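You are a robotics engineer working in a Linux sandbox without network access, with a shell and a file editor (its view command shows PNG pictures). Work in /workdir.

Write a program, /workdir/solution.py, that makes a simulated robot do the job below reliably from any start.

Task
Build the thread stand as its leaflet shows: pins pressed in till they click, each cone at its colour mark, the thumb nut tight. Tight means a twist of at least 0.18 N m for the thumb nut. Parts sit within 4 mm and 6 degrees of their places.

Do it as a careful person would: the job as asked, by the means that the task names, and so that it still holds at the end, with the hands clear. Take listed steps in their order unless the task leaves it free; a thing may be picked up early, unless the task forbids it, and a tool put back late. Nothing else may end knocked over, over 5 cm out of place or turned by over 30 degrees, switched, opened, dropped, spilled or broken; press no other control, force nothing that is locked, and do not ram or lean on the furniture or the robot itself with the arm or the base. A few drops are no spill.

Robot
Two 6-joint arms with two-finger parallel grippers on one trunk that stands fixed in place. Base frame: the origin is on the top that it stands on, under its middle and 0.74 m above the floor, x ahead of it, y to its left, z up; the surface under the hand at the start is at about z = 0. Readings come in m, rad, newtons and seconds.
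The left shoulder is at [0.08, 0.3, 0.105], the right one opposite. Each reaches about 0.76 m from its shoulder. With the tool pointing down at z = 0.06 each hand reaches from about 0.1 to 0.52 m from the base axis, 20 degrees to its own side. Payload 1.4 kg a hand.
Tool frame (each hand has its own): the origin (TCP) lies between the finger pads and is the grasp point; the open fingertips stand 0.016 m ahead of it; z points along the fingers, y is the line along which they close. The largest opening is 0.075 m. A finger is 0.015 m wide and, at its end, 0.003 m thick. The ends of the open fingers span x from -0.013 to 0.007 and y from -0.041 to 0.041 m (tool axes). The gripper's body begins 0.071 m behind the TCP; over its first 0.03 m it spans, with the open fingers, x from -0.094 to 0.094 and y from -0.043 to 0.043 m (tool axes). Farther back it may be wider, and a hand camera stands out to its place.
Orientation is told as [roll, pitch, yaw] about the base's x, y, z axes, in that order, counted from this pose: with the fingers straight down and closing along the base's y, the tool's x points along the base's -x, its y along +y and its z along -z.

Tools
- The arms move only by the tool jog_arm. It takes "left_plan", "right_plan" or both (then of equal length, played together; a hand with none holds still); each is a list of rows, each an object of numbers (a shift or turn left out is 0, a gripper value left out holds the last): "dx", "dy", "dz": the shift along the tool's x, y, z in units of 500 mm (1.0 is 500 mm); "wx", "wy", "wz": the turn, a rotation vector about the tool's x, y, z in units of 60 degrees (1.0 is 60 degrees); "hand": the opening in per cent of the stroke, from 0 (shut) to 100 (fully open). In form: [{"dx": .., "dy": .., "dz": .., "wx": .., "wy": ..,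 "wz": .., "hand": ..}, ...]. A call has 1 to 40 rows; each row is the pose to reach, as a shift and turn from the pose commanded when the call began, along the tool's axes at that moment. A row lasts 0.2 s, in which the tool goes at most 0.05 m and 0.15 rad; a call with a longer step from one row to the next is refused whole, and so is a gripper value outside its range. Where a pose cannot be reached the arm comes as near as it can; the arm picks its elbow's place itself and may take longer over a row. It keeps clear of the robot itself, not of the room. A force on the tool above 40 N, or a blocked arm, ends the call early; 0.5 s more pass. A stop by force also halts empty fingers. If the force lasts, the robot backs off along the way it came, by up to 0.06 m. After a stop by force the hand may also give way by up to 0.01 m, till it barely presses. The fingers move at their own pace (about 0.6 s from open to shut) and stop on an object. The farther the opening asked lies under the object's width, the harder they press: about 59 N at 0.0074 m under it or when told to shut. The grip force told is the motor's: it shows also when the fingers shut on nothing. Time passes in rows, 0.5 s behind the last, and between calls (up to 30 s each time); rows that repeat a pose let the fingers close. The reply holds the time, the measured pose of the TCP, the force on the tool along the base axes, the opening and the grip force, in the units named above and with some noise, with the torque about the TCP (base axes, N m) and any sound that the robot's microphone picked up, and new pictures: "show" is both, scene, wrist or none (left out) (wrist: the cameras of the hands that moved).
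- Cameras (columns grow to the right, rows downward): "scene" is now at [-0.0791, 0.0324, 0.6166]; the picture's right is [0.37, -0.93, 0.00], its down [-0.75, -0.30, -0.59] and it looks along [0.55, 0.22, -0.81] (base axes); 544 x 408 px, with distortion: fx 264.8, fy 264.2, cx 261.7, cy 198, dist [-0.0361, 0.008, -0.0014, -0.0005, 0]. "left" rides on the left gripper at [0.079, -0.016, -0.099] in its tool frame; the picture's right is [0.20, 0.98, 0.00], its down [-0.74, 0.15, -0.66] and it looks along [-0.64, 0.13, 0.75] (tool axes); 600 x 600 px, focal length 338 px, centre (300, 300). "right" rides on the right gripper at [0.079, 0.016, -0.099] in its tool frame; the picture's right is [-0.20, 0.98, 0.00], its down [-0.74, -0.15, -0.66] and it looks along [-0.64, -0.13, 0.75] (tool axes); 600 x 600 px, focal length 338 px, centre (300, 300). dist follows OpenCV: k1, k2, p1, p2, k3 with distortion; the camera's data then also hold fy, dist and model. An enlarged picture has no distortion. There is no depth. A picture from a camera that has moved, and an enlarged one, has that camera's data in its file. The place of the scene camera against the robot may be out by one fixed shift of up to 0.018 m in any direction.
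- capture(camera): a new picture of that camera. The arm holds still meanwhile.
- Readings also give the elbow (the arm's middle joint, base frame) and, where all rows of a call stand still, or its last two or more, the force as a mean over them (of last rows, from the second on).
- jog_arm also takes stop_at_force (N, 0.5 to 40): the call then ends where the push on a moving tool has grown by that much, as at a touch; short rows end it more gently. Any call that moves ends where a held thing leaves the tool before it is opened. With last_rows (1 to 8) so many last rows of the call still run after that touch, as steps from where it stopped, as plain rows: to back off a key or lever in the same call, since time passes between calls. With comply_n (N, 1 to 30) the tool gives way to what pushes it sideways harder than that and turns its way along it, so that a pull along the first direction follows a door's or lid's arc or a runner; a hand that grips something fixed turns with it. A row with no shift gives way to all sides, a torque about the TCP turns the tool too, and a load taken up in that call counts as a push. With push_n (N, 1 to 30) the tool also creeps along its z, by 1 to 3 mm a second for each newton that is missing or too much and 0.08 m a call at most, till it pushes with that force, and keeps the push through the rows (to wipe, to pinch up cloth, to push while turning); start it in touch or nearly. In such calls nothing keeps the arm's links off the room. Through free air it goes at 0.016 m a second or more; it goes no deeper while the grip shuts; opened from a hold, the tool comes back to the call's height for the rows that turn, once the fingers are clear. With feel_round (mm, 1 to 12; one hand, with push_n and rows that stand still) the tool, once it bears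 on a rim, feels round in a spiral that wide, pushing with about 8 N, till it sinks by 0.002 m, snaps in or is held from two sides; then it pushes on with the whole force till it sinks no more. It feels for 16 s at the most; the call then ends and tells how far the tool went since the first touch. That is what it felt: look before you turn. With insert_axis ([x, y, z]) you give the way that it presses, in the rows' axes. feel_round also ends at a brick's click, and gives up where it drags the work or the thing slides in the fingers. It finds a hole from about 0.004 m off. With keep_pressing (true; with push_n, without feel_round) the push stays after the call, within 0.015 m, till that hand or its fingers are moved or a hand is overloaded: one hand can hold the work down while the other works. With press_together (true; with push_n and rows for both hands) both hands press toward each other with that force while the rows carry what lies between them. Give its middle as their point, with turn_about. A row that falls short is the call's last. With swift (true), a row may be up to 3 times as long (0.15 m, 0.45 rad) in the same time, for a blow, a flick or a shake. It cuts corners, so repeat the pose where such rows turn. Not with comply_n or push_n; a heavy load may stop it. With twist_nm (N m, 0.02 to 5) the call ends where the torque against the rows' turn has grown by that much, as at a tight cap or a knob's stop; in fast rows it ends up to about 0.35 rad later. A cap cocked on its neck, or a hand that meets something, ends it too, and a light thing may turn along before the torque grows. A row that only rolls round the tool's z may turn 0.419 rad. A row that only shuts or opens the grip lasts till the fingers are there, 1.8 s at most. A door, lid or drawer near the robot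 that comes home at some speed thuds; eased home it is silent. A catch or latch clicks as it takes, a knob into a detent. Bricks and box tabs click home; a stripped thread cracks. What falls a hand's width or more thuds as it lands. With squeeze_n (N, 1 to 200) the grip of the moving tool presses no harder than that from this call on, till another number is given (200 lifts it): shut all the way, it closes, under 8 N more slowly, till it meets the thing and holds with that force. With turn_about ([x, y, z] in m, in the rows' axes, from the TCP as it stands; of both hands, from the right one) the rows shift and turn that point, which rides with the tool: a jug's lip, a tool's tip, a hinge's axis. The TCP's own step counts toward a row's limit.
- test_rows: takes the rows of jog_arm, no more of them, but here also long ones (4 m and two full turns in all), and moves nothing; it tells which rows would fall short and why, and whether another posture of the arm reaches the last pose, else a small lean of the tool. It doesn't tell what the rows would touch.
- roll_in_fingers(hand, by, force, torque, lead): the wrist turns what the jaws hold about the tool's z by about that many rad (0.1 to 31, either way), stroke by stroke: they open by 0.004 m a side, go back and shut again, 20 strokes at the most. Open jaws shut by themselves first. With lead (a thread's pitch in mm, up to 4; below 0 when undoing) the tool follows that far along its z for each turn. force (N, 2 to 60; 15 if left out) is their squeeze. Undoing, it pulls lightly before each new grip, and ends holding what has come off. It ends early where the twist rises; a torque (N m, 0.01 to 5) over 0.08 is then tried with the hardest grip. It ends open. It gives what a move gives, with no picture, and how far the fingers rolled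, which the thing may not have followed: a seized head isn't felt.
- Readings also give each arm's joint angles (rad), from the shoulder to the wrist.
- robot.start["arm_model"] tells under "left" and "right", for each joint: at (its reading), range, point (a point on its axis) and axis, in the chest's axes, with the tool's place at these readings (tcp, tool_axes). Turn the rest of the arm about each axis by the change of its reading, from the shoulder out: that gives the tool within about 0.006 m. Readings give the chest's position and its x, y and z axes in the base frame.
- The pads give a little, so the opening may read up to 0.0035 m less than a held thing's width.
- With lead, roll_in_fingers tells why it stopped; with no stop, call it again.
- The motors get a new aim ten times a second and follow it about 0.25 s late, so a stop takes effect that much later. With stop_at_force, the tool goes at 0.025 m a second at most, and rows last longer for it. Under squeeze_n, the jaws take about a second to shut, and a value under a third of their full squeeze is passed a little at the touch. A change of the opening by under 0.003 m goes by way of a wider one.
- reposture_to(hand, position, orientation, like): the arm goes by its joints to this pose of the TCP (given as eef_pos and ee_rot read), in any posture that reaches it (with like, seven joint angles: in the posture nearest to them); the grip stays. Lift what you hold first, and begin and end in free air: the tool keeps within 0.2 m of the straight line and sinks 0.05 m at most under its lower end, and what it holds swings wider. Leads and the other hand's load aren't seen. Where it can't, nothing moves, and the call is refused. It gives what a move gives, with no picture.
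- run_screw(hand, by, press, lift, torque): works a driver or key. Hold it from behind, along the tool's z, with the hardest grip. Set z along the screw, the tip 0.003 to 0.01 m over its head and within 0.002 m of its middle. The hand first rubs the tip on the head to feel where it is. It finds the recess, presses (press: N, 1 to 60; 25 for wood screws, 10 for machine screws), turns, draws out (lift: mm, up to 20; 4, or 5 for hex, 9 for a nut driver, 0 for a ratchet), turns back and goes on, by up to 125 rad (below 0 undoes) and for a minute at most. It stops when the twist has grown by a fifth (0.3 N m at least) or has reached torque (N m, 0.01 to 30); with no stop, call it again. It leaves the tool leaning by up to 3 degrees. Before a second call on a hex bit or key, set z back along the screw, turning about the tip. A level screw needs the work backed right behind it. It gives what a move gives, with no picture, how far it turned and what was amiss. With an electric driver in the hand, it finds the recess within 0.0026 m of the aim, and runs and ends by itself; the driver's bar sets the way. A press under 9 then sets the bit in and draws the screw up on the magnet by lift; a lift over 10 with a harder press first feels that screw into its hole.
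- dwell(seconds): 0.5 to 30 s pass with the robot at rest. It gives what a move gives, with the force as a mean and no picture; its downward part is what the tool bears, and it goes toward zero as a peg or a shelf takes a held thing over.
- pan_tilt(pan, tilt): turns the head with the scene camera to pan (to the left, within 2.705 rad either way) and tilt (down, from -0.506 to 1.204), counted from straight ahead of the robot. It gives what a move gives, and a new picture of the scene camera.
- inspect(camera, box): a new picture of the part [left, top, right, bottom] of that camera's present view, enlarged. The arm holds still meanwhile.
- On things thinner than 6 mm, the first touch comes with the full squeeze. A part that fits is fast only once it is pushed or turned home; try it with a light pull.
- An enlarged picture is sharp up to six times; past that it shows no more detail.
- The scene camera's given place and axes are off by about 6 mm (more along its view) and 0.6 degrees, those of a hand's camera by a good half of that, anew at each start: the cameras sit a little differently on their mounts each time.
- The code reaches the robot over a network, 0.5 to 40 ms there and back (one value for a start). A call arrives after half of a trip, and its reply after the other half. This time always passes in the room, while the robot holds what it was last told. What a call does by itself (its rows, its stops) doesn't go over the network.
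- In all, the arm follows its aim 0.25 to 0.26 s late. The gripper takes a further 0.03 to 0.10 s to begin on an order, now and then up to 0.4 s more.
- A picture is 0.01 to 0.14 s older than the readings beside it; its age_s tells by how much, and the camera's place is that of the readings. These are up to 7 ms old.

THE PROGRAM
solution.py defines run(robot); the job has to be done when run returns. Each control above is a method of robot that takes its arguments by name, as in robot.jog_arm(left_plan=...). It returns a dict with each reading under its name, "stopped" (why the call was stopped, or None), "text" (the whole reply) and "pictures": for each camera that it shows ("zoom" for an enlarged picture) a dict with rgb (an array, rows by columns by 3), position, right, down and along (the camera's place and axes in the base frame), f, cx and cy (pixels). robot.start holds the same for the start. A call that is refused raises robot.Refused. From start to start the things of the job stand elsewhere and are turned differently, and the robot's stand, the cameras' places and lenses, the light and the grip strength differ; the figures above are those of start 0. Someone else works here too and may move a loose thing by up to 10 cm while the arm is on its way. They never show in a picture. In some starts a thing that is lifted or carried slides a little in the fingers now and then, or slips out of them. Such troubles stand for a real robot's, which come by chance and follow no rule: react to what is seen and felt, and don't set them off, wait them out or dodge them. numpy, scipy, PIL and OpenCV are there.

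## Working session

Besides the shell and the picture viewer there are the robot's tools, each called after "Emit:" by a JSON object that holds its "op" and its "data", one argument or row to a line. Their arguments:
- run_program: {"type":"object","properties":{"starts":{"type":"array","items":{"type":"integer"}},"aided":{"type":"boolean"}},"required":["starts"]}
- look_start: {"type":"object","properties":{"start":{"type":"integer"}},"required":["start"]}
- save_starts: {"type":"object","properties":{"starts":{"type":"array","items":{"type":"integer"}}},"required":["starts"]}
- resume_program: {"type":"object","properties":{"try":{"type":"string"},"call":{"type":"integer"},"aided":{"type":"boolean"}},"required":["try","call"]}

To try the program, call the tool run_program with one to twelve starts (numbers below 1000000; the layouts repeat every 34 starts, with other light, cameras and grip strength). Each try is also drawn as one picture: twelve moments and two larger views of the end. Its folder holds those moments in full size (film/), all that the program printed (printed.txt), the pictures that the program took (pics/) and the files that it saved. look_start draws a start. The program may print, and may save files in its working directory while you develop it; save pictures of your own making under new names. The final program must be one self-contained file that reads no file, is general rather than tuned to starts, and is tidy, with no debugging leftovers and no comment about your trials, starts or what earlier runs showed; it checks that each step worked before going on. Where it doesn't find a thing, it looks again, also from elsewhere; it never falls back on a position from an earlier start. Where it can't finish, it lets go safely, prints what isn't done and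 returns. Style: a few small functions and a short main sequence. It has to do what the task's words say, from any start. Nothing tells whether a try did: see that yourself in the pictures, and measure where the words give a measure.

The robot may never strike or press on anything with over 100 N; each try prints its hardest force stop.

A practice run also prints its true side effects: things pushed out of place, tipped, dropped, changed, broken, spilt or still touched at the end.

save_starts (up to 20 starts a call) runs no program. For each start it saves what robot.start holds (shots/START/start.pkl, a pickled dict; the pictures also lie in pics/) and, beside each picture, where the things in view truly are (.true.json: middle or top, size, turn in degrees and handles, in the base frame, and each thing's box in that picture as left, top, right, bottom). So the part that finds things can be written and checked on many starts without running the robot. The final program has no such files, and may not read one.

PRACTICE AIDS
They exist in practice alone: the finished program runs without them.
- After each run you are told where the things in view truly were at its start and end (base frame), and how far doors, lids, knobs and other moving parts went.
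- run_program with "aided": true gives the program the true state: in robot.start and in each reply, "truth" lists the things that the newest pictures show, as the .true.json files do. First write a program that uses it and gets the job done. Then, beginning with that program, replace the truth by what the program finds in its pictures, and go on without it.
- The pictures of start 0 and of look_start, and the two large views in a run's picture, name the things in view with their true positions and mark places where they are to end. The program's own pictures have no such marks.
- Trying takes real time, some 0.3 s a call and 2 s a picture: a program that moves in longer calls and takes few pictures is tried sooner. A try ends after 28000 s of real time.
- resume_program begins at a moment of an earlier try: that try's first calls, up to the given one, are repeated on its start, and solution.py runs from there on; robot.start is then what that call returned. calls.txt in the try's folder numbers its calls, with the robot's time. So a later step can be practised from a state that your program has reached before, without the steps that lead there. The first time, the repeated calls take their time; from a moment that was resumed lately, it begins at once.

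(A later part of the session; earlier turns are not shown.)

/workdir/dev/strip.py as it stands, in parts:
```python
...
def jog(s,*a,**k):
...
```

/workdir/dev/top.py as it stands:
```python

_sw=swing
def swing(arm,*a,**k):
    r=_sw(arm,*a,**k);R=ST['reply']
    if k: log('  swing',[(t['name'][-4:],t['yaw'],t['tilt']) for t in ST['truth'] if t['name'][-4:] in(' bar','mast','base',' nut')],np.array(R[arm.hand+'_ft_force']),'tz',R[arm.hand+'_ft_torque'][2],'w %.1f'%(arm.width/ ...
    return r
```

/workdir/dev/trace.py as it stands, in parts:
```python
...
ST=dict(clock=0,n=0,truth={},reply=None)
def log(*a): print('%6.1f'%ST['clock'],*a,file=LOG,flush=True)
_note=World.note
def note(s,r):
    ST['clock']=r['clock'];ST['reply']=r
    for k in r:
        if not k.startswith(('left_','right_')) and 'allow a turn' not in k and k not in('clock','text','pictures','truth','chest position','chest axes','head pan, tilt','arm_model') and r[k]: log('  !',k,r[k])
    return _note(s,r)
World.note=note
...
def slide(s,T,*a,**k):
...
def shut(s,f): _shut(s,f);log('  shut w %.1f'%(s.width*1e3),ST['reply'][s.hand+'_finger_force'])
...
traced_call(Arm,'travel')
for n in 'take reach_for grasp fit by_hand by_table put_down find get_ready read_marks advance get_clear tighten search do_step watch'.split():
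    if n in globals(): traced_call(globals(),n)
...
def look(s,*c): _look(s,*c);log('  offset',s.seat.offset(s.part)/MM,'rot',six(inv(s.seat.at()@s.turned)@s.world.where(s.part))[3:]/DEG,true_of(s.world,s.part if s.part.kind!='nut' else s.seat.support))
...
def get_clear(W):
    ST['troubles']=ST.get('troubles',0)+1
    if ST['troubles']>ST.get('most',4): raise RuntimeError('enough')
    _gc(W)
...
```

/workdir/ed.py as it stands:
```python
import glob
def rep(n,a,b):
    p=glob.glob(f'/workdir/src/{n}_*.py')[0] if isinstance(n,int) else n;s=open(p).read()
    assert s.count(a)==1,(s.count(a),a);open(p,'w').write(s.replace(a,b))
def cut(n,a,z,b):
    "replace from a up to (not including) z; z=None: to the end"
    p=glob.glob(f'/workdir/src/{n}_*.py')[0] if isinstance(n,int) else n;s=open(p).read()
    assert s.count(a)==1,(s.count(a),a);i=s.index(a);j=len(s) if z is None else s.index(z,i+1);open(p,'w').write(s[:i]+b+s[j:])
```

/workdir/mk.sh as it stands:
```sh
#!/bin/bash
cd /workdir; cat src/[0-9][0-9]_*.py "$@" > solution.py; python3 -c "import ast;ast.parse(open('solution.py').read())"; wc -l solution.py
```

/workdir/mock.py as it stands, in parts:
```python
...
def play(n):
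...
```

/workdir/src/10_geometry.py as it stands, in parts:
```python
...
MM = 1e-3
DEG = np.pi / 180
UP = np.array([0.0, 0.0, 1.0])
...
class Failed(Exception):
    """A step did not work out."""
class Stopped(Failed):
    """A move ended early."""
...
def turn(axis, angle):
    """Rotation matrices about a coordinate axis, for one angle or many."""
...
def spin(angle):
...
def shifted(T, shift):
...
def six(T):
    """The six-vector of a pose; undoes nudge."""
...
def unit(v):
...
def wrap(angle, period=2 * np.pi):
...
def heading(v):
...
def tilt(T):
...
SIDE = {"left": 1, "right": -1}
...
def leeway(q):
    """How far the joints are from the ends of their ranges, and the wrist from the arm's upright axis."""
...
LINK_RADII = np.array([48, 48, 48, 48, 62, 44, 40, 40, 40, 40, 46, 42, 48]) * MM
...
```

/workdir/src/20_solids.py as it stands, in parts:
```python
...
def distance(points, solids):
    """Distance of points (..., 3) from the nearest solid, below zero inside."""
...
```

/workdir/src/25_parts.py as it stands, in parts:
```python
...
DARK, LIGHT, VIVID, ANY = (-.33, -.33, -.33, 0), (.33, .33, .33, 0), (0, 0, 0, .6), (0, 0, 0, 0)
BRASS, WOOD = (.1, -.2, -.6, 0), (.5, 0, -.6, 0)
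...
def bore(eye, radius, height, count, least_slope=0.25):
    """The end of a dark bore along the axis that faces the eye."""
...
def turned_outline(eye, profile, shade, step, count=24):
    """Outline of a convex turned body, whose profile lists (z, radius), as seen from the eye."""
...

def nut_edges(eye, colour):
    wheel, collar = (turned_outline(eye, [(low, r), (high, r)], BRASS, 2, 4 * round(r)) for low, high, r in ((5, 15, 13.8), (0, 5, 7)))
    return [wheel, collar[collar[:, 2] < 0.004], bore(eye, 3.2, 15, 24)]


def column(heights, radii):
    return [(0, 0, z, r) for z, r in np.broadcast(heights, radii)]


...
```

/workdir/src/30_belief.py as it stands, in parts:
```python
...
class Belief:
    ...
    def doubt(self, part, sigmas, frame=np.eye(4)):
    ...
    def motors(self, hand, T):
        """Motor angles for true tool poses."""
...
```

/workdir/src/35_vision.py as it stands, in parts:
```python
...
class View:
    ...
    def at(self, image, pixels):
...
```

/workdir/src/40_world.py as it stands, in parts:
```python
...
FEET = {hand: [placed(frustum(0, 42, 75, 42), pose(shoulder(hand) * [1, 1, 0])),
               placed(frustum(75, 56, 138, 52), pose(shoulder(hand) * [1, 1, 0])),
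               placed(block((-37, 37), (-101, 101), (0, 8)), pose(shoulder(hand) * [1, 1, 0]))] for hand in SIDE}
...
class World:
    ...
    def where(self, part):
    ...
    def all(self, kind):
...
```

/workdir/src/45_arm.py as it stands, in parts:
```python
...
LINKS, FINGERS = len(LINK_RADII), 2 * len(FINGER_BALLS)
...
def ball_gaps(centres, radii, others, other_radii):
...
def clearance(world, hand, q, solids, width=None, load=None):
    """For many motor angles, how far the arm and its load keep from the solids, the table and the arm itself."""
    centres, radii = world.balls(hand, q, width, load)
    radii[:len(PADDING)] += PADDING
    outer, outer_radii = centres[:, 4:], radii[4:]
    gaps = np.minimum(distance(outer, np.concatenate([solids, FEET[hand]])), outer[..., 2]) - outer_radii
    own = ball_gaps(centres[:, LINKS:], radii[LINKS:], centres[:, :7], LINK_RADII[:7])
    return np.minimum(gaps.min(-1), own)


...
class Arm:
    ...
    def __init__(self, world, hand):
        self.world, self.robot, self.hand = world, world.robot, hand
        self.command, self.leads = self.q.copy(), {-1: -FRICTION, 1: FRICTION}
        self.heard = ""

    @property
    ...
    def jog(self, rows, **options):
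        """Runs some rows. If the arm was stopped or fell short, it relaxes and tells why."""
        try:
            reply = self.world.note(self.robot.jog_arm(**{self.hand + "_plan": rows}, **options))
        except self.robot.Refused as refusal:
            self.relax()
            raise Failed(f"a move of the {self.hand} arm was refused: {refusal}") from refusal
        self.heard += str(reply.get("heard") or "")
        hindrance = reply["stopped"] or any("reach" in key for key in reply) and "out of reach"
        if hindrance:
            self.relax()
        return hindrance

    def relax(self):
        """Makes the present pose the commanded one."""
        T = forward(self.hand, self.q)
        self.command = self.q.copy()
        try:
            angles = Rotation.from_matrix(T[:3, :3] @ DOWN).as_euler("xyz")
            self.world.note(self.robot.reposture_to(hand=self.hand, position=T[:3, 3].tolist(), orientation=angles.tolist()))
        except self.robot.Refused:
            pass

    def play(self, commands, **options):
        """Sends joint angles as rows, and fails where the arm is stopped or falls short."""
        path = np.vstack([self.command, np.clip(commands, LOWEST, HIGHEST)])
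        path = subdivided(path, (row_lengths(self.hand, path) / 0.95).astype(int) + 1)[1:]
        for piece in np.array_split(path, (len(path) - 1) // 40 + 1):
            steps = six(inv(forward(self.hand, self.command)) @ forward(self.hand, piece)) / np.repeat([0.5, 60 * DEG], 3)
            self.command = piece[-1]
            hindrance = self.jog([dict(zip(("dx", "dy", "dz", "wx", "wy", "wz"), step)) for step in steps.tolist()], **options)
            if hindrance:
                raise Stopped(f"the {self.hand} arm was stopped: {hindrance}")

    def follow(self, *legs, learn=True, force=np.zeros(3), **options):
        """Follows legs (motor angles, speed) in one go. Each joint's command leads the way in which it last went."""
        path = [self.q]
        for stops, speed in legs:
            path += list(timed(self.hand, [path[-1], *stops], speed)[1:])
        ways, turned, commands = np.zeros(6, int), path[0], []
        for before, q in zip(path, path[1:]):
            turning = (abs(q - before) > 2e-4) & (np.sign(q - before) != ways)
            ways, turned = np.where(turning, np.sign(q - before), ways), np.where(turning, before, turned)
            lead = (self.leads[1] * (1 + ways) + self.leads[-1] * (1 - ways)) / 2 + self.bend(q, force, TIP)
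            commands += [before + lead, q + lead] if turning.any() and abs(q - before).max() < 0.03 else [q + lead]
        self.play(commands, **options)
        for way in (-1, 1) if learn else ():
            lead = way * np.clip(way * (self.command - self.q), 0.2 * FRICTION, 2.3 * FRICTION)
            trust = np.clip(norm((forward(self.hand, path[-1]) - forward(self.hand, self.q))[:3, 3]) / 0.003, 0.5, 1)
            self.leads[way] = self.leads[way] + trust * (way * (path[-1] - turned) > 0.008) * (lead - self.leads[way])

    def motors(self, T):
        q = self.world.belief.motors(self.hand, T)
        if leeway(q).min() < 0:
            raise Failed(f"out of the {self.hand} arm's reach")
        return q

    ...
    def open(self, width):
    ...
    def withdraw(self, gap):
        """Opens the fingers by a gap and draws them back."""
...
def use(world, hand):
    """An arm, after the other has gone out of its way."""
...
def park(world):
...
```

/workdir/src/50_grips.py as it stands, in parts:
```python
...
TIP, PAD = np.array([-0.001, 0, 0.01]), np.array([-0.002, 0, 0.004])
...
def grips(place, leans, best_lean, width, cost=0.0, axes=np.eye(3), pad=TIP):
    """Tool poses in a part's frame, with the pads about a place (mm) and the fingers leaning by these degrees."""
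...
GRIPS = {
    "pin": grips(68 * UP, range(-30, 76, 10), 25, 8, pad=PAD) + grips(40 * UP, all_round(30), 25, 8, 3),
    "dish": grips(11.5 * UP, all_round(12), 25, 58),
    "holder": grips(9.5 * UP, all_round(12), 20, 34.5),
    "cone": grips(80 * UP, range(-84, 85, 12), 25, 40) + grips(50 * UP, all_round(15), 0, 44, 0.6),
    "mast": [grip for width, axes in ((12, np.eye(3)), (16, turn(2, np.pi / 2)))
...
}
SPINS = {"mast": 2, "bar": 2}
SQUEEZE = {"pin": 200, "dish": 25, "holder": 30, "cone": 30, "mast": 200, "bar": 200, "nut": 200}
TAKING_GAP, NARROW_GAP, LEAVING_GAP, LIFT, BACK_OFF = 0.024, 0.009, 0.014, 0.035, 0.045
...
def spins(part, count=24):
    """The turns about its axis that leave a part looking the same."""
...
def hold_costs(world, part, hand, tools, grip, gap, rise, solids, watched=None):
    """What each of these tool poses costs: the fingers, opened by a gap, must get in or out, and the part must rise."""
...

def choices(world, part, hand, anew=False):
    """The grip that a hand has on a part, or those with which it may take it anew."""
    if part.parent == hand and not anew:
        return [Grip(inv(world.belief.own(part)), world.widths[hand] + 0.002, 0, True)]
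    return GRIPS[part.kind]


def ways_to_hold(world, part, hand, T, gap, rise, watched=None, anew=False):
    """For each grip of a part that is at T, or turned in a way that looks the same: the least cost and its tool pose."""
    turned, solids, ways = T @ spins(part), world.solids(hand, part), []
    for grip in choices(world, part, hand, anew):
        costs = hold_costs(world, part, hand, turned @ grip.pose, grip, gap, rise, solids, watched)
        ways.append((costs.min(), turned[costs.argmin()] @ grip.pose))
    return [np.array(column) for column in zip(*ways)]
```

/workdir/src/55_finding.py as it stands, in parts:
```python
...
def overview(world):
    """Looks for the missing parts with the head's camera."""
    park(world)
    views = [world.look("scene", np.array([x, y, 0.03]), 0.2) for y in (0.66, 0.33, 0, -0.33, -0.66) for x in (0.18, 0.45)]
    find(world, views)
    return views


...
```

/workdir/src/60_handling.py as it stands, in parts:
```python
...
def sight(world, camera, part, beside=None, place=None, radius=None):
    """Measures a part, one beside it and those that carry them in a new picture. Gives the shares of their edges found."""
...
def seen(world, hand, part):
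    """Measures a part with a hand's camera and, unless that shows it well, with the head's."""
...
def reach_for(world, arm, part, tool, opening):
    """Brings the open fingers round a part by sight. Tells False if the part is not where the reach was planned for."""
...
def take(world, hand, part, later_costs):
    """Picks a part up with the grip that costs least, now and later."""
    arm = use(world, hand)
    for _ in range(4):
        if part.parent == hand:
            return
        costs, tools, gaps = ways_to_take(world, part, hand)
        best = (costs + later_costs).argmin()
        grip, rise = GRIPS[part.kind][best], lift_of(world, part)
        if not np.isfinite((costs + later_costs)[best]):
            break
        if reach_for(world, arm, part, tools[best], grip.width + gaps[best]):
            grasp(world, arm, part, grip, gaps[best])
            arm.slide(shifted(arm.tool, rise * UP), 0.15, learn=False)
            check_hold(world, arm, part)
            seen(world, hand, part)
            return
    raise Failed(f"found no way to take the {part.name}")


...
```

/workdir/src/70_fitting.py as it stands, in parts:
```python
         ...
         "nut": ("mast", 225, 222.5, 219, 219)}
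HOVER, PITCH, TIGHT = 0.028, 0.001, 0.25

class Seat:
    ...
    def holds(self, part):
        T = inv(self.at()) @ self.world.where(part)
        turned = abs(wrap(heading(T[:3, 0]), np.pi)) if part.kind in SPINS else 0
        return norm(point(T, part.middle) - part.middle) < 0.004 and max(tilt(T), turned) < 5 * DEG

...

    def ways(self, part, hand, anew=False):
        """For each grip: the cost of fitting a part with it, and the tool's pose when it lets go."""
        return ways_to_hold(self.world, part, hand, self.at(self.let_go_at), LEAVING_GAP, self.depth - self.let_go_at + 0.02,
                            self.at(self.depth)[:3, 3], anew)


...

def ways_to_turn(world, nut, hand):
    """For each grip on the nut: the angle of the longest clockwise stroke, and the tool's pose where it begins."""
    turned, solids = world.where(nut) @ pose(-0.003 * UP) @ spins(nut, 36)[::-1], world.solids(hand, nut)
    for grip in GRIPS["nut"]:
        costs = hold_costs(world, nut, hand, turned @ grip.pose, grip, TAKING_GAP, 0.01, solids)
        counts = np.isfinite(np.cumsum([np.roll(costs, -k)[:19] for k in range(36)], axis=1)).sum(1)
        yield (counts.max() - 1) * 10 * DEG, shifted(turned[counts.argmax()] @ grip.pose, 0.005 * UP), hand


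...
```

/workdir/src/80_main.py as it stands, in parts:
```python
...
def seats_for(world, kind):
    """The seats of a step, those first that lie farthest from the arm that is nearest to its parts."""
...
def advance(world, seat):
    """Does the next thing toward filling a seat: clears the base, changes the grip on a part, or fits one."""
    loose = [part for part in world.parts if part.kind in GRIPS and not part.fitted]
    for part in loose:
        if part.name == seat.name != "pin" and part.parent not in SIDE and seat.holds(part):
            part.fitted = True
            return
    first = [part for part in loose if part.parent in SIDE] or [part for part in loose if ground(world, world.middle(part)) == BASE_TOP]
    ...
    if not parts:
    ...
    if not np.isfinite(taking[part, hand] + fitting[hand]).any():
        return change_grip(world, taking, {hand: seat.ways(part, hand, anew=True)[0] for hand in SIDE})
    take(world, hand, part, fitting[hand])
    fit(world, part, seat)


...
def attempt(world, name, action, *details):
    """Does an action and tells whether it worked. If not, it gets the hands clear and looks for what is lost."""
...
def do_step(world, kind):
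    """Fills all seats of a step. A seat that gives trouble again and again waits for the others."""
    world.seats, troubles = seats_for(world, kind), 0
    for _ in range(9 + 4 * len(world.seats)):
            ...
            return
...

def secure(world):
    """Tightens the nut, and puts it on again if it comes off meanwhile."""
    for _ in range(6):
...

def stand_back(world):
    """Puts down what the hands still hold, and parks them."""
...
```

```bash
cd /workdir; export OMP_NUM_THREADS=1 OPENBLAS_NUM_THREADS=1; cp -r src bak/src_019; python3 - <<'E'
from ed import *
cut(25,'def nut_edges','def column','''def nut_edges(eye, colour):
    shade = BRASS if abs(unit(eye)[2]) > 0.35 else ANY
    wheel, collar = (turned_outline(eye, [(low, r), (high, r)], shade, 2, 4 * round(r)) for low, high, r in ((5, 15, 13.8), (0, 5, 7)))
    return [wheel, collar[collar[:, 2] < 0.004], bore(eye, 3.2, 15, 24)]


''')
rep(45,'''    gaps = np.minimum(distance(outer, np.concatenate([solids, FEET[hand]])), outer[..., 2]) - outer_radii
    own = ball_gaps(centres[:, LINKS:], radii[LINKS:], centres[:, :7], LINK_RADII[:7])
''','''    gaps = np.min([distance(outer, solids), distance(outer, np.array(FEET[hand])) - 0.006, outer[..., 2]], axis=0) - outer_radii
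    own = ball_gaps(centres[:, LINKS:], radii[LINKS:], centres[:, :7], LINK_RADII[:7]) - 0.004
''')
rep(45,'''        self.heard = ""
''','''        self.heard, self.twist = "", 0.0
''')
rep(45,'''"""Runs some rows. If the arm was stopped or fell short, it relaxes and tells why."""''','''"""Runs some rows, and tells why the arm was stopped, if it was."""''')
cut(45,'''        hindrance = reply["stopped"]''','''    def relax''','''        self.twist = reply[self.hand + "_ft_torque"][2]
        if reply["stopped"] or any("out of reach" in key for key in reply):
            self.relax()
        return reply["stopped"]

''')
rep(45,"and fails where the arm is stopped or falls short.","and fails where the arm is stopped.")
cut(45,'''            hindrance = self.jog''','''    def follow''','''            reason = self.jog([dict(zip(("dx", "dy", "dz", "wx", "wy", "wz"), step)) for step in steps.tolist()], **options)
            if reason:
                raise Stopped(reason.split(";")[0])

''')
rep(45,'''            self.relax()
        if opening is not None''','''            self.relax()
        if abs(goal - self.q).max() > 0.12:
            raise Failed(f"the {self.hand} arm doesn't get there")
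        if opening is not None''')
rep(45,"if leeway(q).min() < 0:","if leeway(q).min() < -0.01:")
rep(50,'''def choices(world, part, hand, anew=False):
    """The grip that a hand has on a part, or those with which it may take it anew."""
    if part.parent == hand and not anew:''','''def choices(world, part, hand):
    """The grip that a hand has on a part, or those with which it may take it."""
    if part.parent == hand:''')
rep(50,"watched=None, anew=False):","watched=None, among=None):")
rep(50,"for grip in choices(world, part, hand, anew):","for grip in among or choices(world, part, hand):")
rep(50,'SPINS = {','BAR_ENDS = grips((-112, 0, 3), range(-48, 85, 12), 40, 18) + [\n    grip for side in (1, -1) for grip in grips((-112, 0, 4), range(-45, 46, 15), 0, 8, 1, turn(0, side * np.pi / 2), PAD)]\nSPINS = {')
rep(60,"anew=True","among=GRIPS[part.kind]")
rep(70,"hand, anew=False):","hand, among=None):")
rep(70,"[:3, 3], anew)","[:3, 3], among)")
rep(80,"anew=True","GRIPS[part.kind]")
rep(70,"and max(tilt(T), turned) < 5 * DEG","and tilt(T) < 5 * DEG and turned < 7 * DEG")
rep(70,"HOVER, PITCH, TIGHT = 0.028, 0.001, 0.25","HOVER = 0.028")
cut(70,'def ways_to_turn',None,'''PITCH, NUT_HOME, TIGHT = 0.001, 0.213, 0.22


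def ways_to_turn(world, nut, hand):
    """For each grip on the nut: the angle of the longest clockwise stroke, and the tool's pose where it begins."""
    turned, solids = world.where(nut) @ spins(nut, 36)[::-1], world.solids(hand, nut)
    home = shifted(turned, (NUT_HOME - nut.anchor[2, 3]) * UP)
    for grip in GRIPS["nut"]:
        costs = sum(hold_costs(world, nut, hand, T @ grip.pose, grip, TAKING_GAP, 0.005, solids) for T in (turned, home))
        counts = np.isfinite(np.cumsum([np.roll(costs, -k)[:16] for k in range(36)], axis=1)).sum(1)
        yield (counts.max() - 1) * 10 * DEG, turned[counts.argmax()] @ grip.pose, hand


def swing(arm, axis, held, angle, **options):
    """Takes the tool, whose pose in the frame of an axis is held, round that to an angle. Gives the twist it meets."""
    tools = axis @ spin(np.linspace(six(arm.tool @ inv(axis @ held))[5], angle, 12)) @ held
    try:
        arm.follow((arm.world.belief.motors(arm.hand, tools), 0.85), learn=False, **options)
    except Stopped as stop:
        if "torque" not in str(stop):
            raise
        return np.inf
    return arm.twist


def tighten(world):
    """Runs the nut down till two strokes in a row meet a twist that is well over that of a stroke with open fingers."""
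    nut, width, hard_strokes = world.all("nut")[0], GRIPS["nut"][0].width, 0
    sweep, tool, hand = max((way for hand in SIDE for way in ways_to_turn(world, nut, hand)), key=lambda way: way[0])
    arm, held = use(world, hand), inv(world.where(nut)) @ tool
    world.belief.doubt(nut, [0.5, 0.5, 2, 0, 0, 0])
    if sweep < 20 * DEG or not reach_for(world, arm, nut, tool, width + TAKING_GAP):
        raise Failed("found no way to turn the nut")
    idle = swing(arm, world.where(nut), held, -sweep)
    for stroke in range(int(9 * 2 * np.pi / sweep)):
        swing(arm, world.where(nut), held, 0)
        arm.shut(45)
        if abs(arm.width - width) > 0.005:
            arm.withdraw(width + LEAVING_GAP - arm.width)
            raise Failed("the fingers missed the nut")
        twist = swing(arm, world.where(nut), held, -sweep, force=-2 * UP * (stroke < 3), twist_nm=TIGHT + 0.15)
        hard_strokes = hard_strokes + 1 if twist > idle + TIGHT else 0
        nut.anchor[2, 3] = max(nut.anchor[2, 3] - PITCH * sweep / (2 * np.pi), NUT_HOME)
        if hard_strokes == 2:
            arm.withdraw(LEAVING_GAP)
            world.belief.doubt(nut, [0, 0, 2, 0, 0, 0])
            if seen(world, hand, nut) and world.belief.own(nut)[2, 3] > NUT_HOME + 0.003:
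                raise Failed("the nut sticks above the bar")
            return
        arm.open(width + 0.02)
    raise Failed("the nut doesn't get tight")


def square_up(world):
    """The nut drags the bar and the mast round within their play. Turns them back till the bar runs along the base."""
    bar = world.all("bar")[0]
    for _ in range(3):
        park(world)
        for part in (bar.parent, bar):
            world.belief.doubt(part, [0, 0, 0, 0.5, 0.5, 2.5])
        sight(world, "scene", bar)
        skew = wrap(heading((inv(world.where(world.base)) @ world.where(bar))[:3, 0]), np.pi)
        if abs(skew) < 3.5 * DEG:
            return
        ways = [(*way, hand) for hand in SIDE
                for way in zip(*ways_to_hold(world, bar, hand, world.where(bar), TAKING_GAP, 0, among=BAR_ENDS), BAR_ENDS)]
        cost, tool, grip, hand = min(ways, key=lambda way: way[0])
        if np.isfinite(cost) and reach_for(world, world.arms[hand], bar, tool, grip.width + TAKING_GAP):
            arm, T = world.arms[hand], world.where(bar)
            arm.shut(12)
            arm.slide(T @ spin(-0.8 * skew) @ inv(T) @ arm.tool, 0.05, learn=False)
            arm.withdraw(LEAVING_GAP)
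    raise Failed("the bar stays askew")


''')
cut(80,'''    world.seats, troubles = seats_for''','def stand_back','''    seats = world.seats = seats_for(world, kind)
    troubles = 0
    for _ in range(9 + 4 * len(seats)):
        seats = [seat for seat in seats if not seat.filled]
        if not seats:
            return
        troubles = 0 if attempt(world, seats[0].name, advance, seats[0]) else troubles + 1
        if troubles and troubles % 3 == 0:
            seats.append(seats.pop(0))
    raise Failed(f"the {seats[0].name} could not be fitted")


def persist(world, kind, action):
    """Tries an action on a fitted part a few times, and fits the part again if it comes off meanwhile."""
    for _ in range(4):
        if attempt(world, kind, action):
            return
        do_step(world, kind)
    raise Failed(f"the work on the {kind} failed again and again")


''')
rep(80,"        secure(world)\n",'        persist(world, "nut", tighten)\n        persist(world, "bar", square_up)\n')
rep(55,'''for x in (0.18, 0.45)]
''','''for x in (0.18, 0.45)]
    views += [world.look("scene", seat.at()[:3, 3], 0.15) for seat in world.seats if not seat.filled]
''')
rep('dev/trace.py',"ST.get('most',4)","ST.get('most',7)")
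rep('dev/trace.py',"    return _note(s,r)","    if r['clock']>2300: raise RuntimeError('too long')\n    return _note(s,r)")
rep('dev/trace.py',"do_step watch","do_step watch square_up")
open('dev/top.py','w').write('''
def tops(): return [(t['name'][-4:],t['yaw'],t['tilt']) for t in ST['truth'] if t['name'][-4:] in(' bar','mast','base',' nut')]
_sw=swing
def swing(arm,ax,h,an,**k):
    r=_sw(arm,ax,h,an,**k)
    if an: log('  swing %.0f %.2f'%(an/DEG,r),tops(),'w %.1f'%(arm.width/MM))
    return r
_sq=square_up
def square_up(W):
    log('TIGHT',tops())
    try: _sq(W)
    finally: log('TIGHT squared %.1f'%(wrap(heading((inv(W.where(W.base))@W.where(W.all('bar')[0]))[:3,0]),np.pi)/DEG),tops())
''')
E
./mk.sh dev/trace.py dev/top.py; cat mock.py | head -60
```

```text
2310 solution.py
# kinematic stand-in for the robot: checks planning on the true layouts
import lib,lay,copy,traceback,io,contextlib
from lib import *
from s1 import NAMES
class Mock:
    class Refused(Exception): pass
    def __init__(s,n):
        s.start=pickle.load(open(f'shots/{n}/start.pkl','rb'));s.T={h:read_pose(s.start,h) for h in SIDE};s.w={h:.075 for h in SIDE};s.t=0;s.want=0
    def rep(s):
        r=dict(stopped=None,heard='snap')
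        for h in SIDE: r[h+'_eef_pos']=s.T[h][:3,3];r[h+'_ee_rot']=Rotation.from_matrix(s.T[h][:3,:3]@DOWN).as_euler('xyz');r[h+'_grip_width']=s.w[h]
        return r
    def reposture_to(s,**k): return s.rep()
    def jog_arm(s,**k):
        for h in SIDE:
            for r in k.get(h+'_plan',[])[-1:]:
                s.t+=.5+.2*len(k[h+'_plan']);s.T[h]=s.T[h]@nudge(np.array([r.get(a,0) for a in('dx','dy','dz','wx','wy','wz')])*np.repeat([.5,60*DEG],3))
                if 'hand' in r: s.w[h]=r['hand']*.00075 or s.want-.002
        return s.rep()
def truth(n):
    T={(t['name'],tuple(t['centre'])):t for t in lay.things(n)}
    for f in glob.glob(f'runs/*_start{n}/out.pkl'):
        o=pickle.load(open(f,'rb'))
        for t in o.get('truth',[]) if isinstance(o,dict) else []:
            if not any(k[0]==t['name'] and norm(np.subtract(k[1],t['centre']))<.02 for k in T): T[t['name'],tuple(t['centre'])]=t
    return list(T.values())
def setup(n):
    R=Mock(n);W=World(R);T=truth(n);rng=np.random.default_rng(n);nm=lambda t:NAMES.get(t['name'],t['name'].replace('thread ',''))
    m=[t for t in T if nm(t)=='mast'][0]['centre'];ry=m[1]+.085;rx=m[0]-.11;e=[.1]*6;K=lambda k:[p for p in W.kit if p.name==k and p not in W.parts][0]
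    rack=W.add(K('rack'),pose((rx,ry,0)),e);W.add(K('board'),pose((rx,ry+.65,0)),e)
    b=[t for t in T if nm(t)=='base'][0];W.add(W.base,pose([*b['centre'][:2],0],turn(2,b['yaw']*DEG))@pose((0,.008,0)),e)
    for p in RACK_PINS: W.add(K('pin'),pose(p),e,rack)
    W.add(K('mast'),pose(RACK_MAST,turn(2,np.pi/2)),e,rack);W.add(K('bar'),pose(RACK_BAR),e,rack)
    for t in T:
        if nm(t).split()[-1] in('cone','dish','holder','nut'):
            p=K(nm(t));Rm=turn(2,t['yaw']*DEG)@turn(0,t['tilt']*DEG*SIGN)
            W.add(p,pose(t['centre'],Rm)@pose(-p.middle),e)
    for p in missing(W):
        for k in range(999):
            c=np.array([rx,ry+.65,0])+rng.normal(size=3)*[.025,.025,0] if p.kind=='nut' else np.array([rng.uniform(.15,.5),ry+rng.uniform(-.2,.2),0]) if p.kind=='holder' else np.array([rng.uniform(.3,.52),ry+rng.uniform(.6,.85),0])
            c[2]=ground(W,c)
            if distance(c+.008*UP,W.solids(*W.all('board'),rack))>.035 and (ground(W,c+.02*ring(8))==c[2]).all(): break
        W.add(p,pose(c),e)
    for h,a in W.arms.items(): R.T[h]=forward(h,PARKED[h]);W.note(R.rep());a.command=a.q.copy();a.leads={1:0*FRICTION,-1:0*FRICTION}
    return R,W
import os;SIGN=int(os.environ.get('SIGN',1))
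def play(n):
    R,W=setup(n);ev=[]
    lib.sight=lambda w,c,p,b=None,*a:{e:1. for e in stack(b)+stack(p)}
    lib.read_marks=lambda w:list(THREAD);lib.screw_on=lambda f:(f.enter(),f.lower(),ev.append('sweep%.0f'%(ways_to_turn(W,f.part,f.arm.hand,f.seat.at(),.01)[2][0]/DEG)))
    def g(w,a,p,grip,gap): R.want=grip.width;ev.append(a.hand[0].upper()+(p.colour[0] if p.colour else p.kind[0]).lower()+'%.0f'%(np.arctan2(-grip.pose[2,0],-grip.pose[2,2])/DEG)+'n'*bool(gap<.01));return grasp(w,a,p,grip,gap)
    lib.grasp=g;lib.put_down=lambda *a:(put_down(*a),ev.append('PUT'));lib.by_hand=lambda *a:by_hand(*a) and not ev.append('HAND')
    t0=time.time();out=io.StringIO()
    for k in STEPS:
        try:
            with contextlib.redirect_stdout(out): do_step(W,k)
        except Failed as e: ev.append('GIVEUP');break
    print(n,'%.0f/%.0fs'%(time.time()-t0,R.t),' '.join(ev),list(dict.fromkeys(l[17:] for l in out.getvalue().splitlines())) or '',flush=True);return W
if __name__=='__main__':
    FRICTION*=1e-3
```

```bash
cd /workdir && wc -l src/*.py dev/*.py && cat src/70_fitting.py src/80_main.py
```

```text
   217 src/10_geometry.py
    58 src/20_solids.py
   194 src/25_parts.py
   141 src/30_belief.py
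   173 src/35_vision.py
   160 src/40_world.py
   241 src/45_arm.py
    89 src/50_grips.py
   292 src/55_finding.py
   230 src/60_handling.py
   236 src/70_fitting.py
   151 src/80_main.py
    49 src/exp0.py
    18 src/kin0.py
    28 src/kin1.py
     4 dev/half.py
    16 dev/strip.py
    46 dev/t1.py
    10 dev/t2.py
    10 dev/t3.py
    12 dev/top.py
   116 dev/trace.py
  2491 total
# ---------------------------------------------------------------- fitting parts

# The leaflet's steps: what carries each part, and the heights (mm) on that at which the part first meets it,
# is surely on its way, is let go, and comes to rest.
STEPS = {"pin": ("base", 18, 15.5, 7, 7), "dish": ("pin", 96, 90.5, 12, 12), "holder": ("pin", 96, 90.5, 33, 16),
         "cone": ("pin", 96, 90.5, 16, 16), "mast": ("base", 35, 28, 7, 7), "bar": ("mast", 225, 209, 205, 205),
         "nut": ("mast", 225, 222.5, 219, 219)}
HOVER = 0.028


class Seat:
    """The place of one part on the stand."""

    def __init__(self, world, kind, support, x=0.0, colour=None):
        self.world, self.support, self.name = world, support, Part(kind, colour).name
        heights = np.array(STEPS[kind][1:]) * MM
        self.local = pose((x, 0, heights[-1]))
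        self.depth, self.started_at, self.let_go_at = heights[:-1] - heights[-1]

    def at(self, height=0.0):
        return self.world.where(self.support) @ self.local @ pose(height * UP)

    def offset(self, part):
        return (inv(self.at()) @ self.world.where(part))[:3, 3]

    def holds(self, part):
        T = inv(self.at()) @ self.world.where(part)
        turned = abs(wrap(heading(T[:3, 0]), np.pi)) if part.kind in SPINS else 0
        return norm(point(T, part.middle) - part.middle) < 0.004 and tilt(T) < 5 * DEG and turned < 7 * DEG

    @property
    def filled(self):
        return any(part.fitted and part.name == self.name and norm(self.offset(part)) < 0.02 for part in self.world.parts)

    def ways(self, part, hand, among=None):
        """For each grip: the cost of fitting a part with it, and the tool's pose when it lets go."""
        return ways_to_hold(self.world, part, hand, self.at(self.let_go_at), LEAVING_GAP, self.depth - self.let_go_at + 0.02,
                            self.at(self.depth)[:3, 3], among)


class Fitting:
    """Takes a held part to its seat."""

    def __init__(self, world, part, seat):
        self.world, self.part, self.seat, self.arm = world, part, seat, use(world, part.parent)
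        costs, tools = seat.ways(part, self.arm.hand)
        if not np.isfinite(costs[0]):
            raise Failed(f"the {part.name} can't be fitted as it is held")
        self.turned = pose(R=(inv(seat.at()) @ tools[0] @ world.belief.own(part))[:3, :3])
        self.aside, self.cameras = np.zeros(3), [self.arm.hand, "scene"]

    def tool_at(self, height):
        return shifted(self.seat.at(height), self.aside) @ self.turned @ inv(self.world.belief.own(self.part))

    @property
    def height(self):
        return self.seat.offset(self.part)[2]

    def look(self):
        """Measures the part and its seat together."""
        check_hold(self.world, self.arm, self.part)
        place = self.seat.at(self.seat.depth)[:3, 3]
        shares = [sight(self.world, camera, self.part, self.seat.support, place, 0.075) for camera in self.cameras]
        on_base = [each[self.world.base] for each in shares if each[self.world.base] is not None]
        if len(on_base) > 1 and max(on_base) < 0.4:
            raise lost(self.world, self.world.base)
        if max(each[self.part] or 0 for each in shares) < 0.45:
            self.part.astray = True
            raise Failed(f"the {self.part.name} has shifted in the fingers")

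    def unsettle(self):
        """The pins and the mast have some play, so they may lean another way after a touch."""
        if self.seat.support.fitted:
            self.world.belief.fade(self.seat.support, 1, 0.5 * straying(self.world, self.seat.support))

    def push(self, force):
        self.arm.push(self.tool_at(self.height - 0.001), -force * UP, self.world.belief.own(self.part)[:3, 3])

    def hover(self):
        heights = self.seat.depth + np.linspace(HOVER, 0.016, 5)
        q = self.world.belief.motors(self.arm.hand, np.array([self.tool_at(height) for height in heights]))
        self.arm.travel(self.arm.motors(self.tool_at(heights[np.minimum(leeway(q), 0.04).argmax()])))
        if self.part.size > 0.1:
            sight(self.world, "scene", self.part, self.seat.support)
        self.look()

    def call_helper(self):
        """Lets the free hand's camera look on."""
        helper, place = OTHER[self.arm.hand], self.seat.at(self.seat.depth + 0.008)[:3, 3]
        if helper not in self.cameras and watch(self.world, helper, place, self.part, self.seat.support):
            self.cameras.append(helper)
            self.look()

    def aim(self):
        """Lines the part up just over its seat, then comes down the same way, and deeper."""
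        arm, depth = self.arm, self.seat.depth
        for _ in range(3):
            arm.approach(self.tool_at(depth + 0.019), self.tool_at(depth + 0.008))
            self.look()
            miss = arm.miss(self.tool_at(depth + 0.008), self.world.belief.own(self.part)[:3, 3])
            if norm(miss * [1, 1, 0.5]) < 0.0025:
                break
        arm.approach(self.tool_at(depth + 0.014), self.tool_at(self.seat.started_at - 0.0035), learn=False)

    def enter(self):
        """Gets the part started on its seat; after a miss it tries a little to one side or another."""
        for misses, aside in enumerate(np.vstack([np.zeros((3, 3)), 0.0012 * ring(4), 0.0024 * ring(6)])):
            if misses == (0 if self.part.kind == "mast" else 2):
                self.call_helper()
            self.aside = aside
            self.aim()
            if self.height > self.seat.started_at - 0.0015:
                self.push(3)
            self.look()
            if self.height < self.seat.started_at and norm(self.seat.offset(self.part)[:2]) < 0.006:
                self.aside = np.zeros(3)
                return
            self.arm.slide(shifted(self.arm.tool, (self.seat.depth + 0.018 - self.height) * UP), 0.1, learn=False)
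            self.world.belief.fade(self.part, 1, 0.1 * straying(self.world, self.part))
            self.unsettle()
        raise Failed(f"the {self.part.name} doesn't go on")

    def lower(self):
        """Takes the part down as far as it goes, and a pin on till it clicks."""
        self.arm.heard = ""
        self.arm.slide(self.tool_at(self.seat.let_go_at - 0.001), 0.12, learn=False)
        for force in {"pin": (7, 12, 16, 20), "mast": (4, 8, 12)}.get(self.part.kind, (2, 4)):
            if "snap" in self.arm.heard if self.part.kind == "pin" else self.height < self.seat.let_go_at + 0.002:
                return
            self.push(force)
        if self.part.kind == "pin" and "snap" not in self.arm.heard:
            raise Failed("the pin doesn't click")
        if self.height > max(self.seat.let_go_at + 0.006, self.seat.started_at - 0.015):
            raise Failed(f"the {self.part.name} doesn't go down")

    def let_go(self):
        """Leaves the part and checks that it sits in its place, if need be from two sides. A pin's click has told that."""
        world, part, seat, hand = self.world, self.part, self.seat, self.arm.hand
        world.add(part, seat.local @ self.turned, [1, 1, 3, 1.5, 1.5, 2], seat.support)
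        part.fitted = part.kind == "pin"
        self.arm.withdraw(LEAVING_GAP)
        self.unsettle()
        found = seen(world, hand, part)
        if not (part.fitted or found and seat.holds(part)):
            if not (watch(world, hand, world.middle(part), part, seat.support) and seen(world, hand, part) or found):
                raise lost(world, part)
            if not seat.holds(part):
                raise Failed(f"the {part.name} doesn't sit in its place")
        part.fitted = True


def fit(world, part, seat):
    fitting = Fitting(world, part, seat)
    fitting.hover()
    fitting.enter()
    fitting.lower()
    fitting.let_go()


# ---------------------------------------------------------------- tightening the nut

PITCH, NUT_HOME, TIGHT = 0.001, 0.213, 0.22


def ways_to_turn(world, nut, hand):
    """For each grip on the nut: the angle of the longest clockwise stroke, and the tool's pose where it begins."""
    turned, solids = world.where(nut) @ spins(nut, 36)[::-1], world.solids(hand, nut)
    home = shifted(turned, (NUT_HOME - nut.anchor[2, 3]) * UP)
    for grip in GRIPS["nut"]:
        costs = sum(hold_costs(world, nut, hand, T @ grip.pose, grip, TAKING_GAP, 0.005, solids) for T in (turned, home))
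        counts = np.isfinite(np.cumsum([np.roll(costs, -k)[:16] for k in range(36)], axis=1)).sum(1)
        yield (counts.max() - 1) * 10 * DEG, turned[counts.argmax()] @ grip.pose, hand


def swing(arm, axis, held, angle, **options):
    """Takes the tool, whose pose in the frame of an axis is held, round that to an angle. Gives the twist it meets."""
    tools = axis @ spin(np.linspace(six(arm.tool @ inv(axis @ held))[5], angle, 12)) @ held
    try:
        arm.follow((arm.world.belief.motors(arm.hand, tools), 0.85), learn=False, **options)
    except Stopped as stop:
        if "torque" not in str(stop):
            raise
        return np.inf
    return arm.twist


def tighten(world):
    """Runs the nut down till two strokes in a row meet a twist that is well over that of a stroke with open fingers."""
    nut, width, hard_strokes = world.all("nut")[0], GRIPS["nut"][0].width, 0
    sweep, tool, hand = max((way for hand in SIDE for way in ways_to_turn(world, nut, hand)), key=lambda way: way[0])
    arm, held = use(world, hand), inv(world.where(nut)) @ tool
    world.belief.doubt(nut, [0.5, 0.5, 2, 0, 0, 0])
    if sweep < 20 * DEG or not reach_for(world, arm, nut, tool, width + TAKING_GAP):
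        raise Failed("found no way to turn the nut")
    idle = swing(arm, world.where(nut), held, -sweep)
    for stroke in range(int(9 * 2 * np.pi / sweep)):
        swing(arm, world.where(nut), held, 0)
        arm.shut(45)
        if abs(arm.width - width) > 0.005:
            arm.withdraw(width + LEAVING_GAP - arm.width)
            raise Failed("the fingers missed the nut")
        twist = swing(arm, world.where(nut), held, -sweep, force=-2 * UP * (stroke < 3), twist_nm=TIGHT + 0.15)
        hard_strokes = hard_strokes + 1 if twist > idle + TIGHT else 0
        nut.anchor[2, 3] = max(nut.anchor[2, 3] - PITCH * sweep / (2 * np.pi), NUT_HOME)
        if hard_strokes == 2:
            arm.withdraw(LEAVING_GAP)
            world.belief.doubt(nut, [0, 0, 2, 0, 0, 0])
            if seen(world, hand, nut) and world.belief.own(nut)[2, 3] > NUT_HOME + 0.003:
                raise Failed("the nut sticks above the bar")
            return
        arm.open(width + 0.02)
    raise Failed("the nut doesn't get tight")


def square_up(world):
    """The nut drags the bar and the mast round within their play. Turns them back till the bar runs along the base."""
    bar = world.all("bar")[0]
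    for _ in range(3):
        park(world)
        for part in (bar.parent, bar):
            world.belief.doubt(part, [0, 0, 0, 0.5, 0.5, 2.5])
        sight(world, "scene", bar)
        skew = wrap(heading((inv(world.where(world.base)) @ world.where(bar))[:3, 0]), np.pi)
        if abs(skew) < 3.5 * DEG:
            return
        ways = [(*way, hand) for hand in SIDE
                for way in zip(*ways_to_hold(world, bar, hand, world.where(bar), TAKING_GAP, 0, among=BAR_ENDS), BAR_ENDS)]
        cost, tool, grip, hand = min(ways, key=lambda way: way[0])
        if np.isfinite(cost) and reach_for(world, world.arms[hand], bar, tool, grip.width + TAKING_GAP):
            arm, T = world.arms[hand], world.where(bar)
            arm.shut(12)
            arm.slide(T @ spin(-0.8 * skew) @ inv(T) @ arm.tool, 0.05, learn=False)
            arm.withdraw(LEAVING_GAP)
    raise Failed("the bar stays askew")


# ---------------------------------------------------------------- the job

ANY_GRIP = {hand: np.zeros(1) for hand in SIDE}


def get_ready(world):
    """Parks the arms, finds everything, and lets both hands take their bearings."""
    for hand, arm in world.arms.items():
        world.measure_fingers(world.view(hand, world.pictures[hand]))
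        arm.relax()
        raised = pose(arm.tool[:3, 3] + 0.05 * UP, turn(1, -0.2) @ arm.tool[:3, :3])
        arm.follow(([world.belief.motors(hand, raised), TUCKED, PARKED[hand]], 0.8), learn=False)
    overview(world)
    for slab in (world.all("base") + world.all("rack") + world.all("board"))[:1]:
        for hand, side in SIDE.items():
            use(world, hand).travel(TUCKED + [heading(world.middle(slab) - shoulder(hand)) - 0.4 * side, 0, 0, 0, 0, 0])
            take_bearings(world, hand)
    search(world)
    if world.base not in world.parts:
        raise Failed("the base is nowhere to be seen")


def read_marks(world):
    """The colour of the mark beside each of the base's holes."""
    park(world)
    view = world.look("scene", world.middle(world.base), 0.18)
    world.measure(view, world.base, straying(world, world.base))
    T = inv(world.belief.camera(view)) @ world.where(world.base)
    patch = np.mgrid[-0.016:0.017:0.004, -0.007:0.008:0.002, 0:1].reshape(3, -1).T
    shares = [[painted(view.colours(view.pixels(carry(T, patch + (x, MARK_Y, BASE_TOP)))), colour).mean() for colour in THREAD]
              for x in HOLES]
    holes, colours = linear_sum_assignment(shares, maximize=True)
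    if np.sort(np.array(shares)[holes, colours])[1] < 0.2:
        raise Failed("the colour marks can't be read")
    return [list(THREAD)[k] for k in colours]


def seats_for(world, kind):
    """The seats of a step, those first that lie farthest from the arm that is nearest to its parts."""
    supports = [part for part in world.all(STEPS[kind][0]) if part.fitted or part is world.base]
    supports.sort(key=lambda support: world.belief.own(support)[0, 3])
    colours = read_marks(world) if kind == "cone" else [None] * len(supports)
    seats = [Seat(world, kind, support, x, colour) for support, colour in zip(supports, colours)
             for x in (HOLES if kind == "pin" else [0])]
    hand = "left" if sum(world.middle(part)[1] for part in world.all(kind)) > 0 else "right"
    return sorted(seats, key=lambda seat: -norm(seat.at()[:3, 3] - shoulder(hand)))


def change_grip(world, taking, wanted):
    """Brings one of some parts a step nearer to a wanted grip; taking has the costs for each part and hand."""
    for part, hand in sorted(taking, key=lambda key: taking[key].min()):
        means = (by_hand, by_table) if part.kind in ("pin", "mast", "bar") and wanted is not ANY_GRIP else (by_table, by_hand)
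        if np.isfinite(taking[part, hand]).any() and any(way(world, part, hand, wanted) for way in means):
            return
    raise Failed(f"found no way to bring the {part.name}")


def advance(world, seat):
    """Does the next thing toward filling a seat: clears the base, changes the grip on a part, or fits one."""
    loose = [part for part in world.parts if part.kind in GRIPS and not part.fitted]
    for part in loose:
        if part.name == seat.name != "pin" and part.parent not in SIDE and seat.holds(part):
            part.fitted = True
            return
    first = [part for part in loose if part.parent in SIDE] or [part for part in loose if ground(world, world.middle(part)) == BASE_TOP]
    parts = first[:1] or [part for part in loose if part.name == seat.name]
    if not parts:
        raise Failed(f"no {seat.name} is to be seen")
    taking = {(part, hand): ways_to_take(world, part, hand)[0] for part in parts for hand in SIDE}
    if parts[0].name != seat.name or parts[0].astray:
        return change_grip(world, taking, ANY_GRIP)
    fitting = {hand: seat.ways(parts[0], hand)[0] for hand in SIDE}
    part, hand = min(taking, key=lambda key: (taking[key] + fitting[key[1]]).min())
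    if not np.isfinite(taking[part, hand] + fitting[hand]).any():
        return change_grip(world, taking, {hand: seat.ways(part, hand, GRIPS[part.kind])[0] for hand in SIDE})
    take(world, hand, part, fitting[hand])
    fit(world, part, seat)


def get_clear(world):
    """Frees the hands from what they were at: a held part rises, and empty fingers open and draw back."""
    for arm in world.arms.values():
        with suppress(Failed):
            if arm.load:
                check_hold(world, arm, arm.load)
                if lift_of(world, arm.load) > LIFT or world.where(arm.load)[2, 3] < LIFT:
                    arm.slide(shifted(arm.tool, lift_of(world, arm.load) * UP), 0.12, learn=False)
        with suppress(Failed):
            if not arm.load and clearance(world, arm.hand, arm.q[None], world.solids(arm.hand))[0] < 0.008:
                arm.withdraw(LEAVING_GAP)


def attempt(world, name, action, *details):
    """Does an action and tells whether it worked. If not, it gets the hands clear and looks for what is lost."""
    try:
        action(world, *details)
        return True
    except Failed as trouble:
        print(f"Trouble with the {name}: {trouble}.")
    get_clear(world)
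    with suppress(Failed):
        search(world)
    return False


def do_step(world, kind):
    """Fills all seats of a step. A seat that gives trouble again and again waits for the others."""
    seats = world.seats = seats_for(world, kind)
    troubles = 0
    for _ in range(9 + 4 * len(seats)):
        seats = [seat for seat in seats if not seat.filled]
        if not seats:
            return
        troubles = 0 if attempt(world, seats[0].name, advance, seats[0]) else troubles + 1
        if troubles and troubles % 3 == 0:
            seats.append(seats.pop(0))
    raise Failed(f"the {seats[0].name} could not be fitted")


def persist(world, kind, action):
    """Tries an action on a fitted part a few times, and fits the part again if it comes off meanwhile."""
    for _ in range(4):
        if attempt(world, kind, action):
            return
        do_step(world, kind)
    raise Failed(f"the work on the {kind} failed again and again")


def stand_back(world):
    """Puts down what the hands still hold, and parks them."""
    for arm in world.arms.values():
        with suppress(Failed):
            if arm.load:
                by_table(world, arm.load, arm.hand, ANY_GRIP)
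    with suppress(Failed):
        park(world)


def run(robot):
    world = World(robot)
    try:
        get_ready(world)
        for kind in STEPS:
            do_step(world, kind)
        persist(world, "nut", tighten)
        persist(world, "bar", square_up)
        print("The thread stand is built.")
    except Failed as trouble:
        undone = [f"fitting the {part.name}" for kind in STEPS for part in world.kit if part.kind == kind and not part.fitted]
        print(f"Giving up, as {trouble}. Not done: {', '.join(undone + ['tightening the nut'])}.")
    stand_back(world)
```

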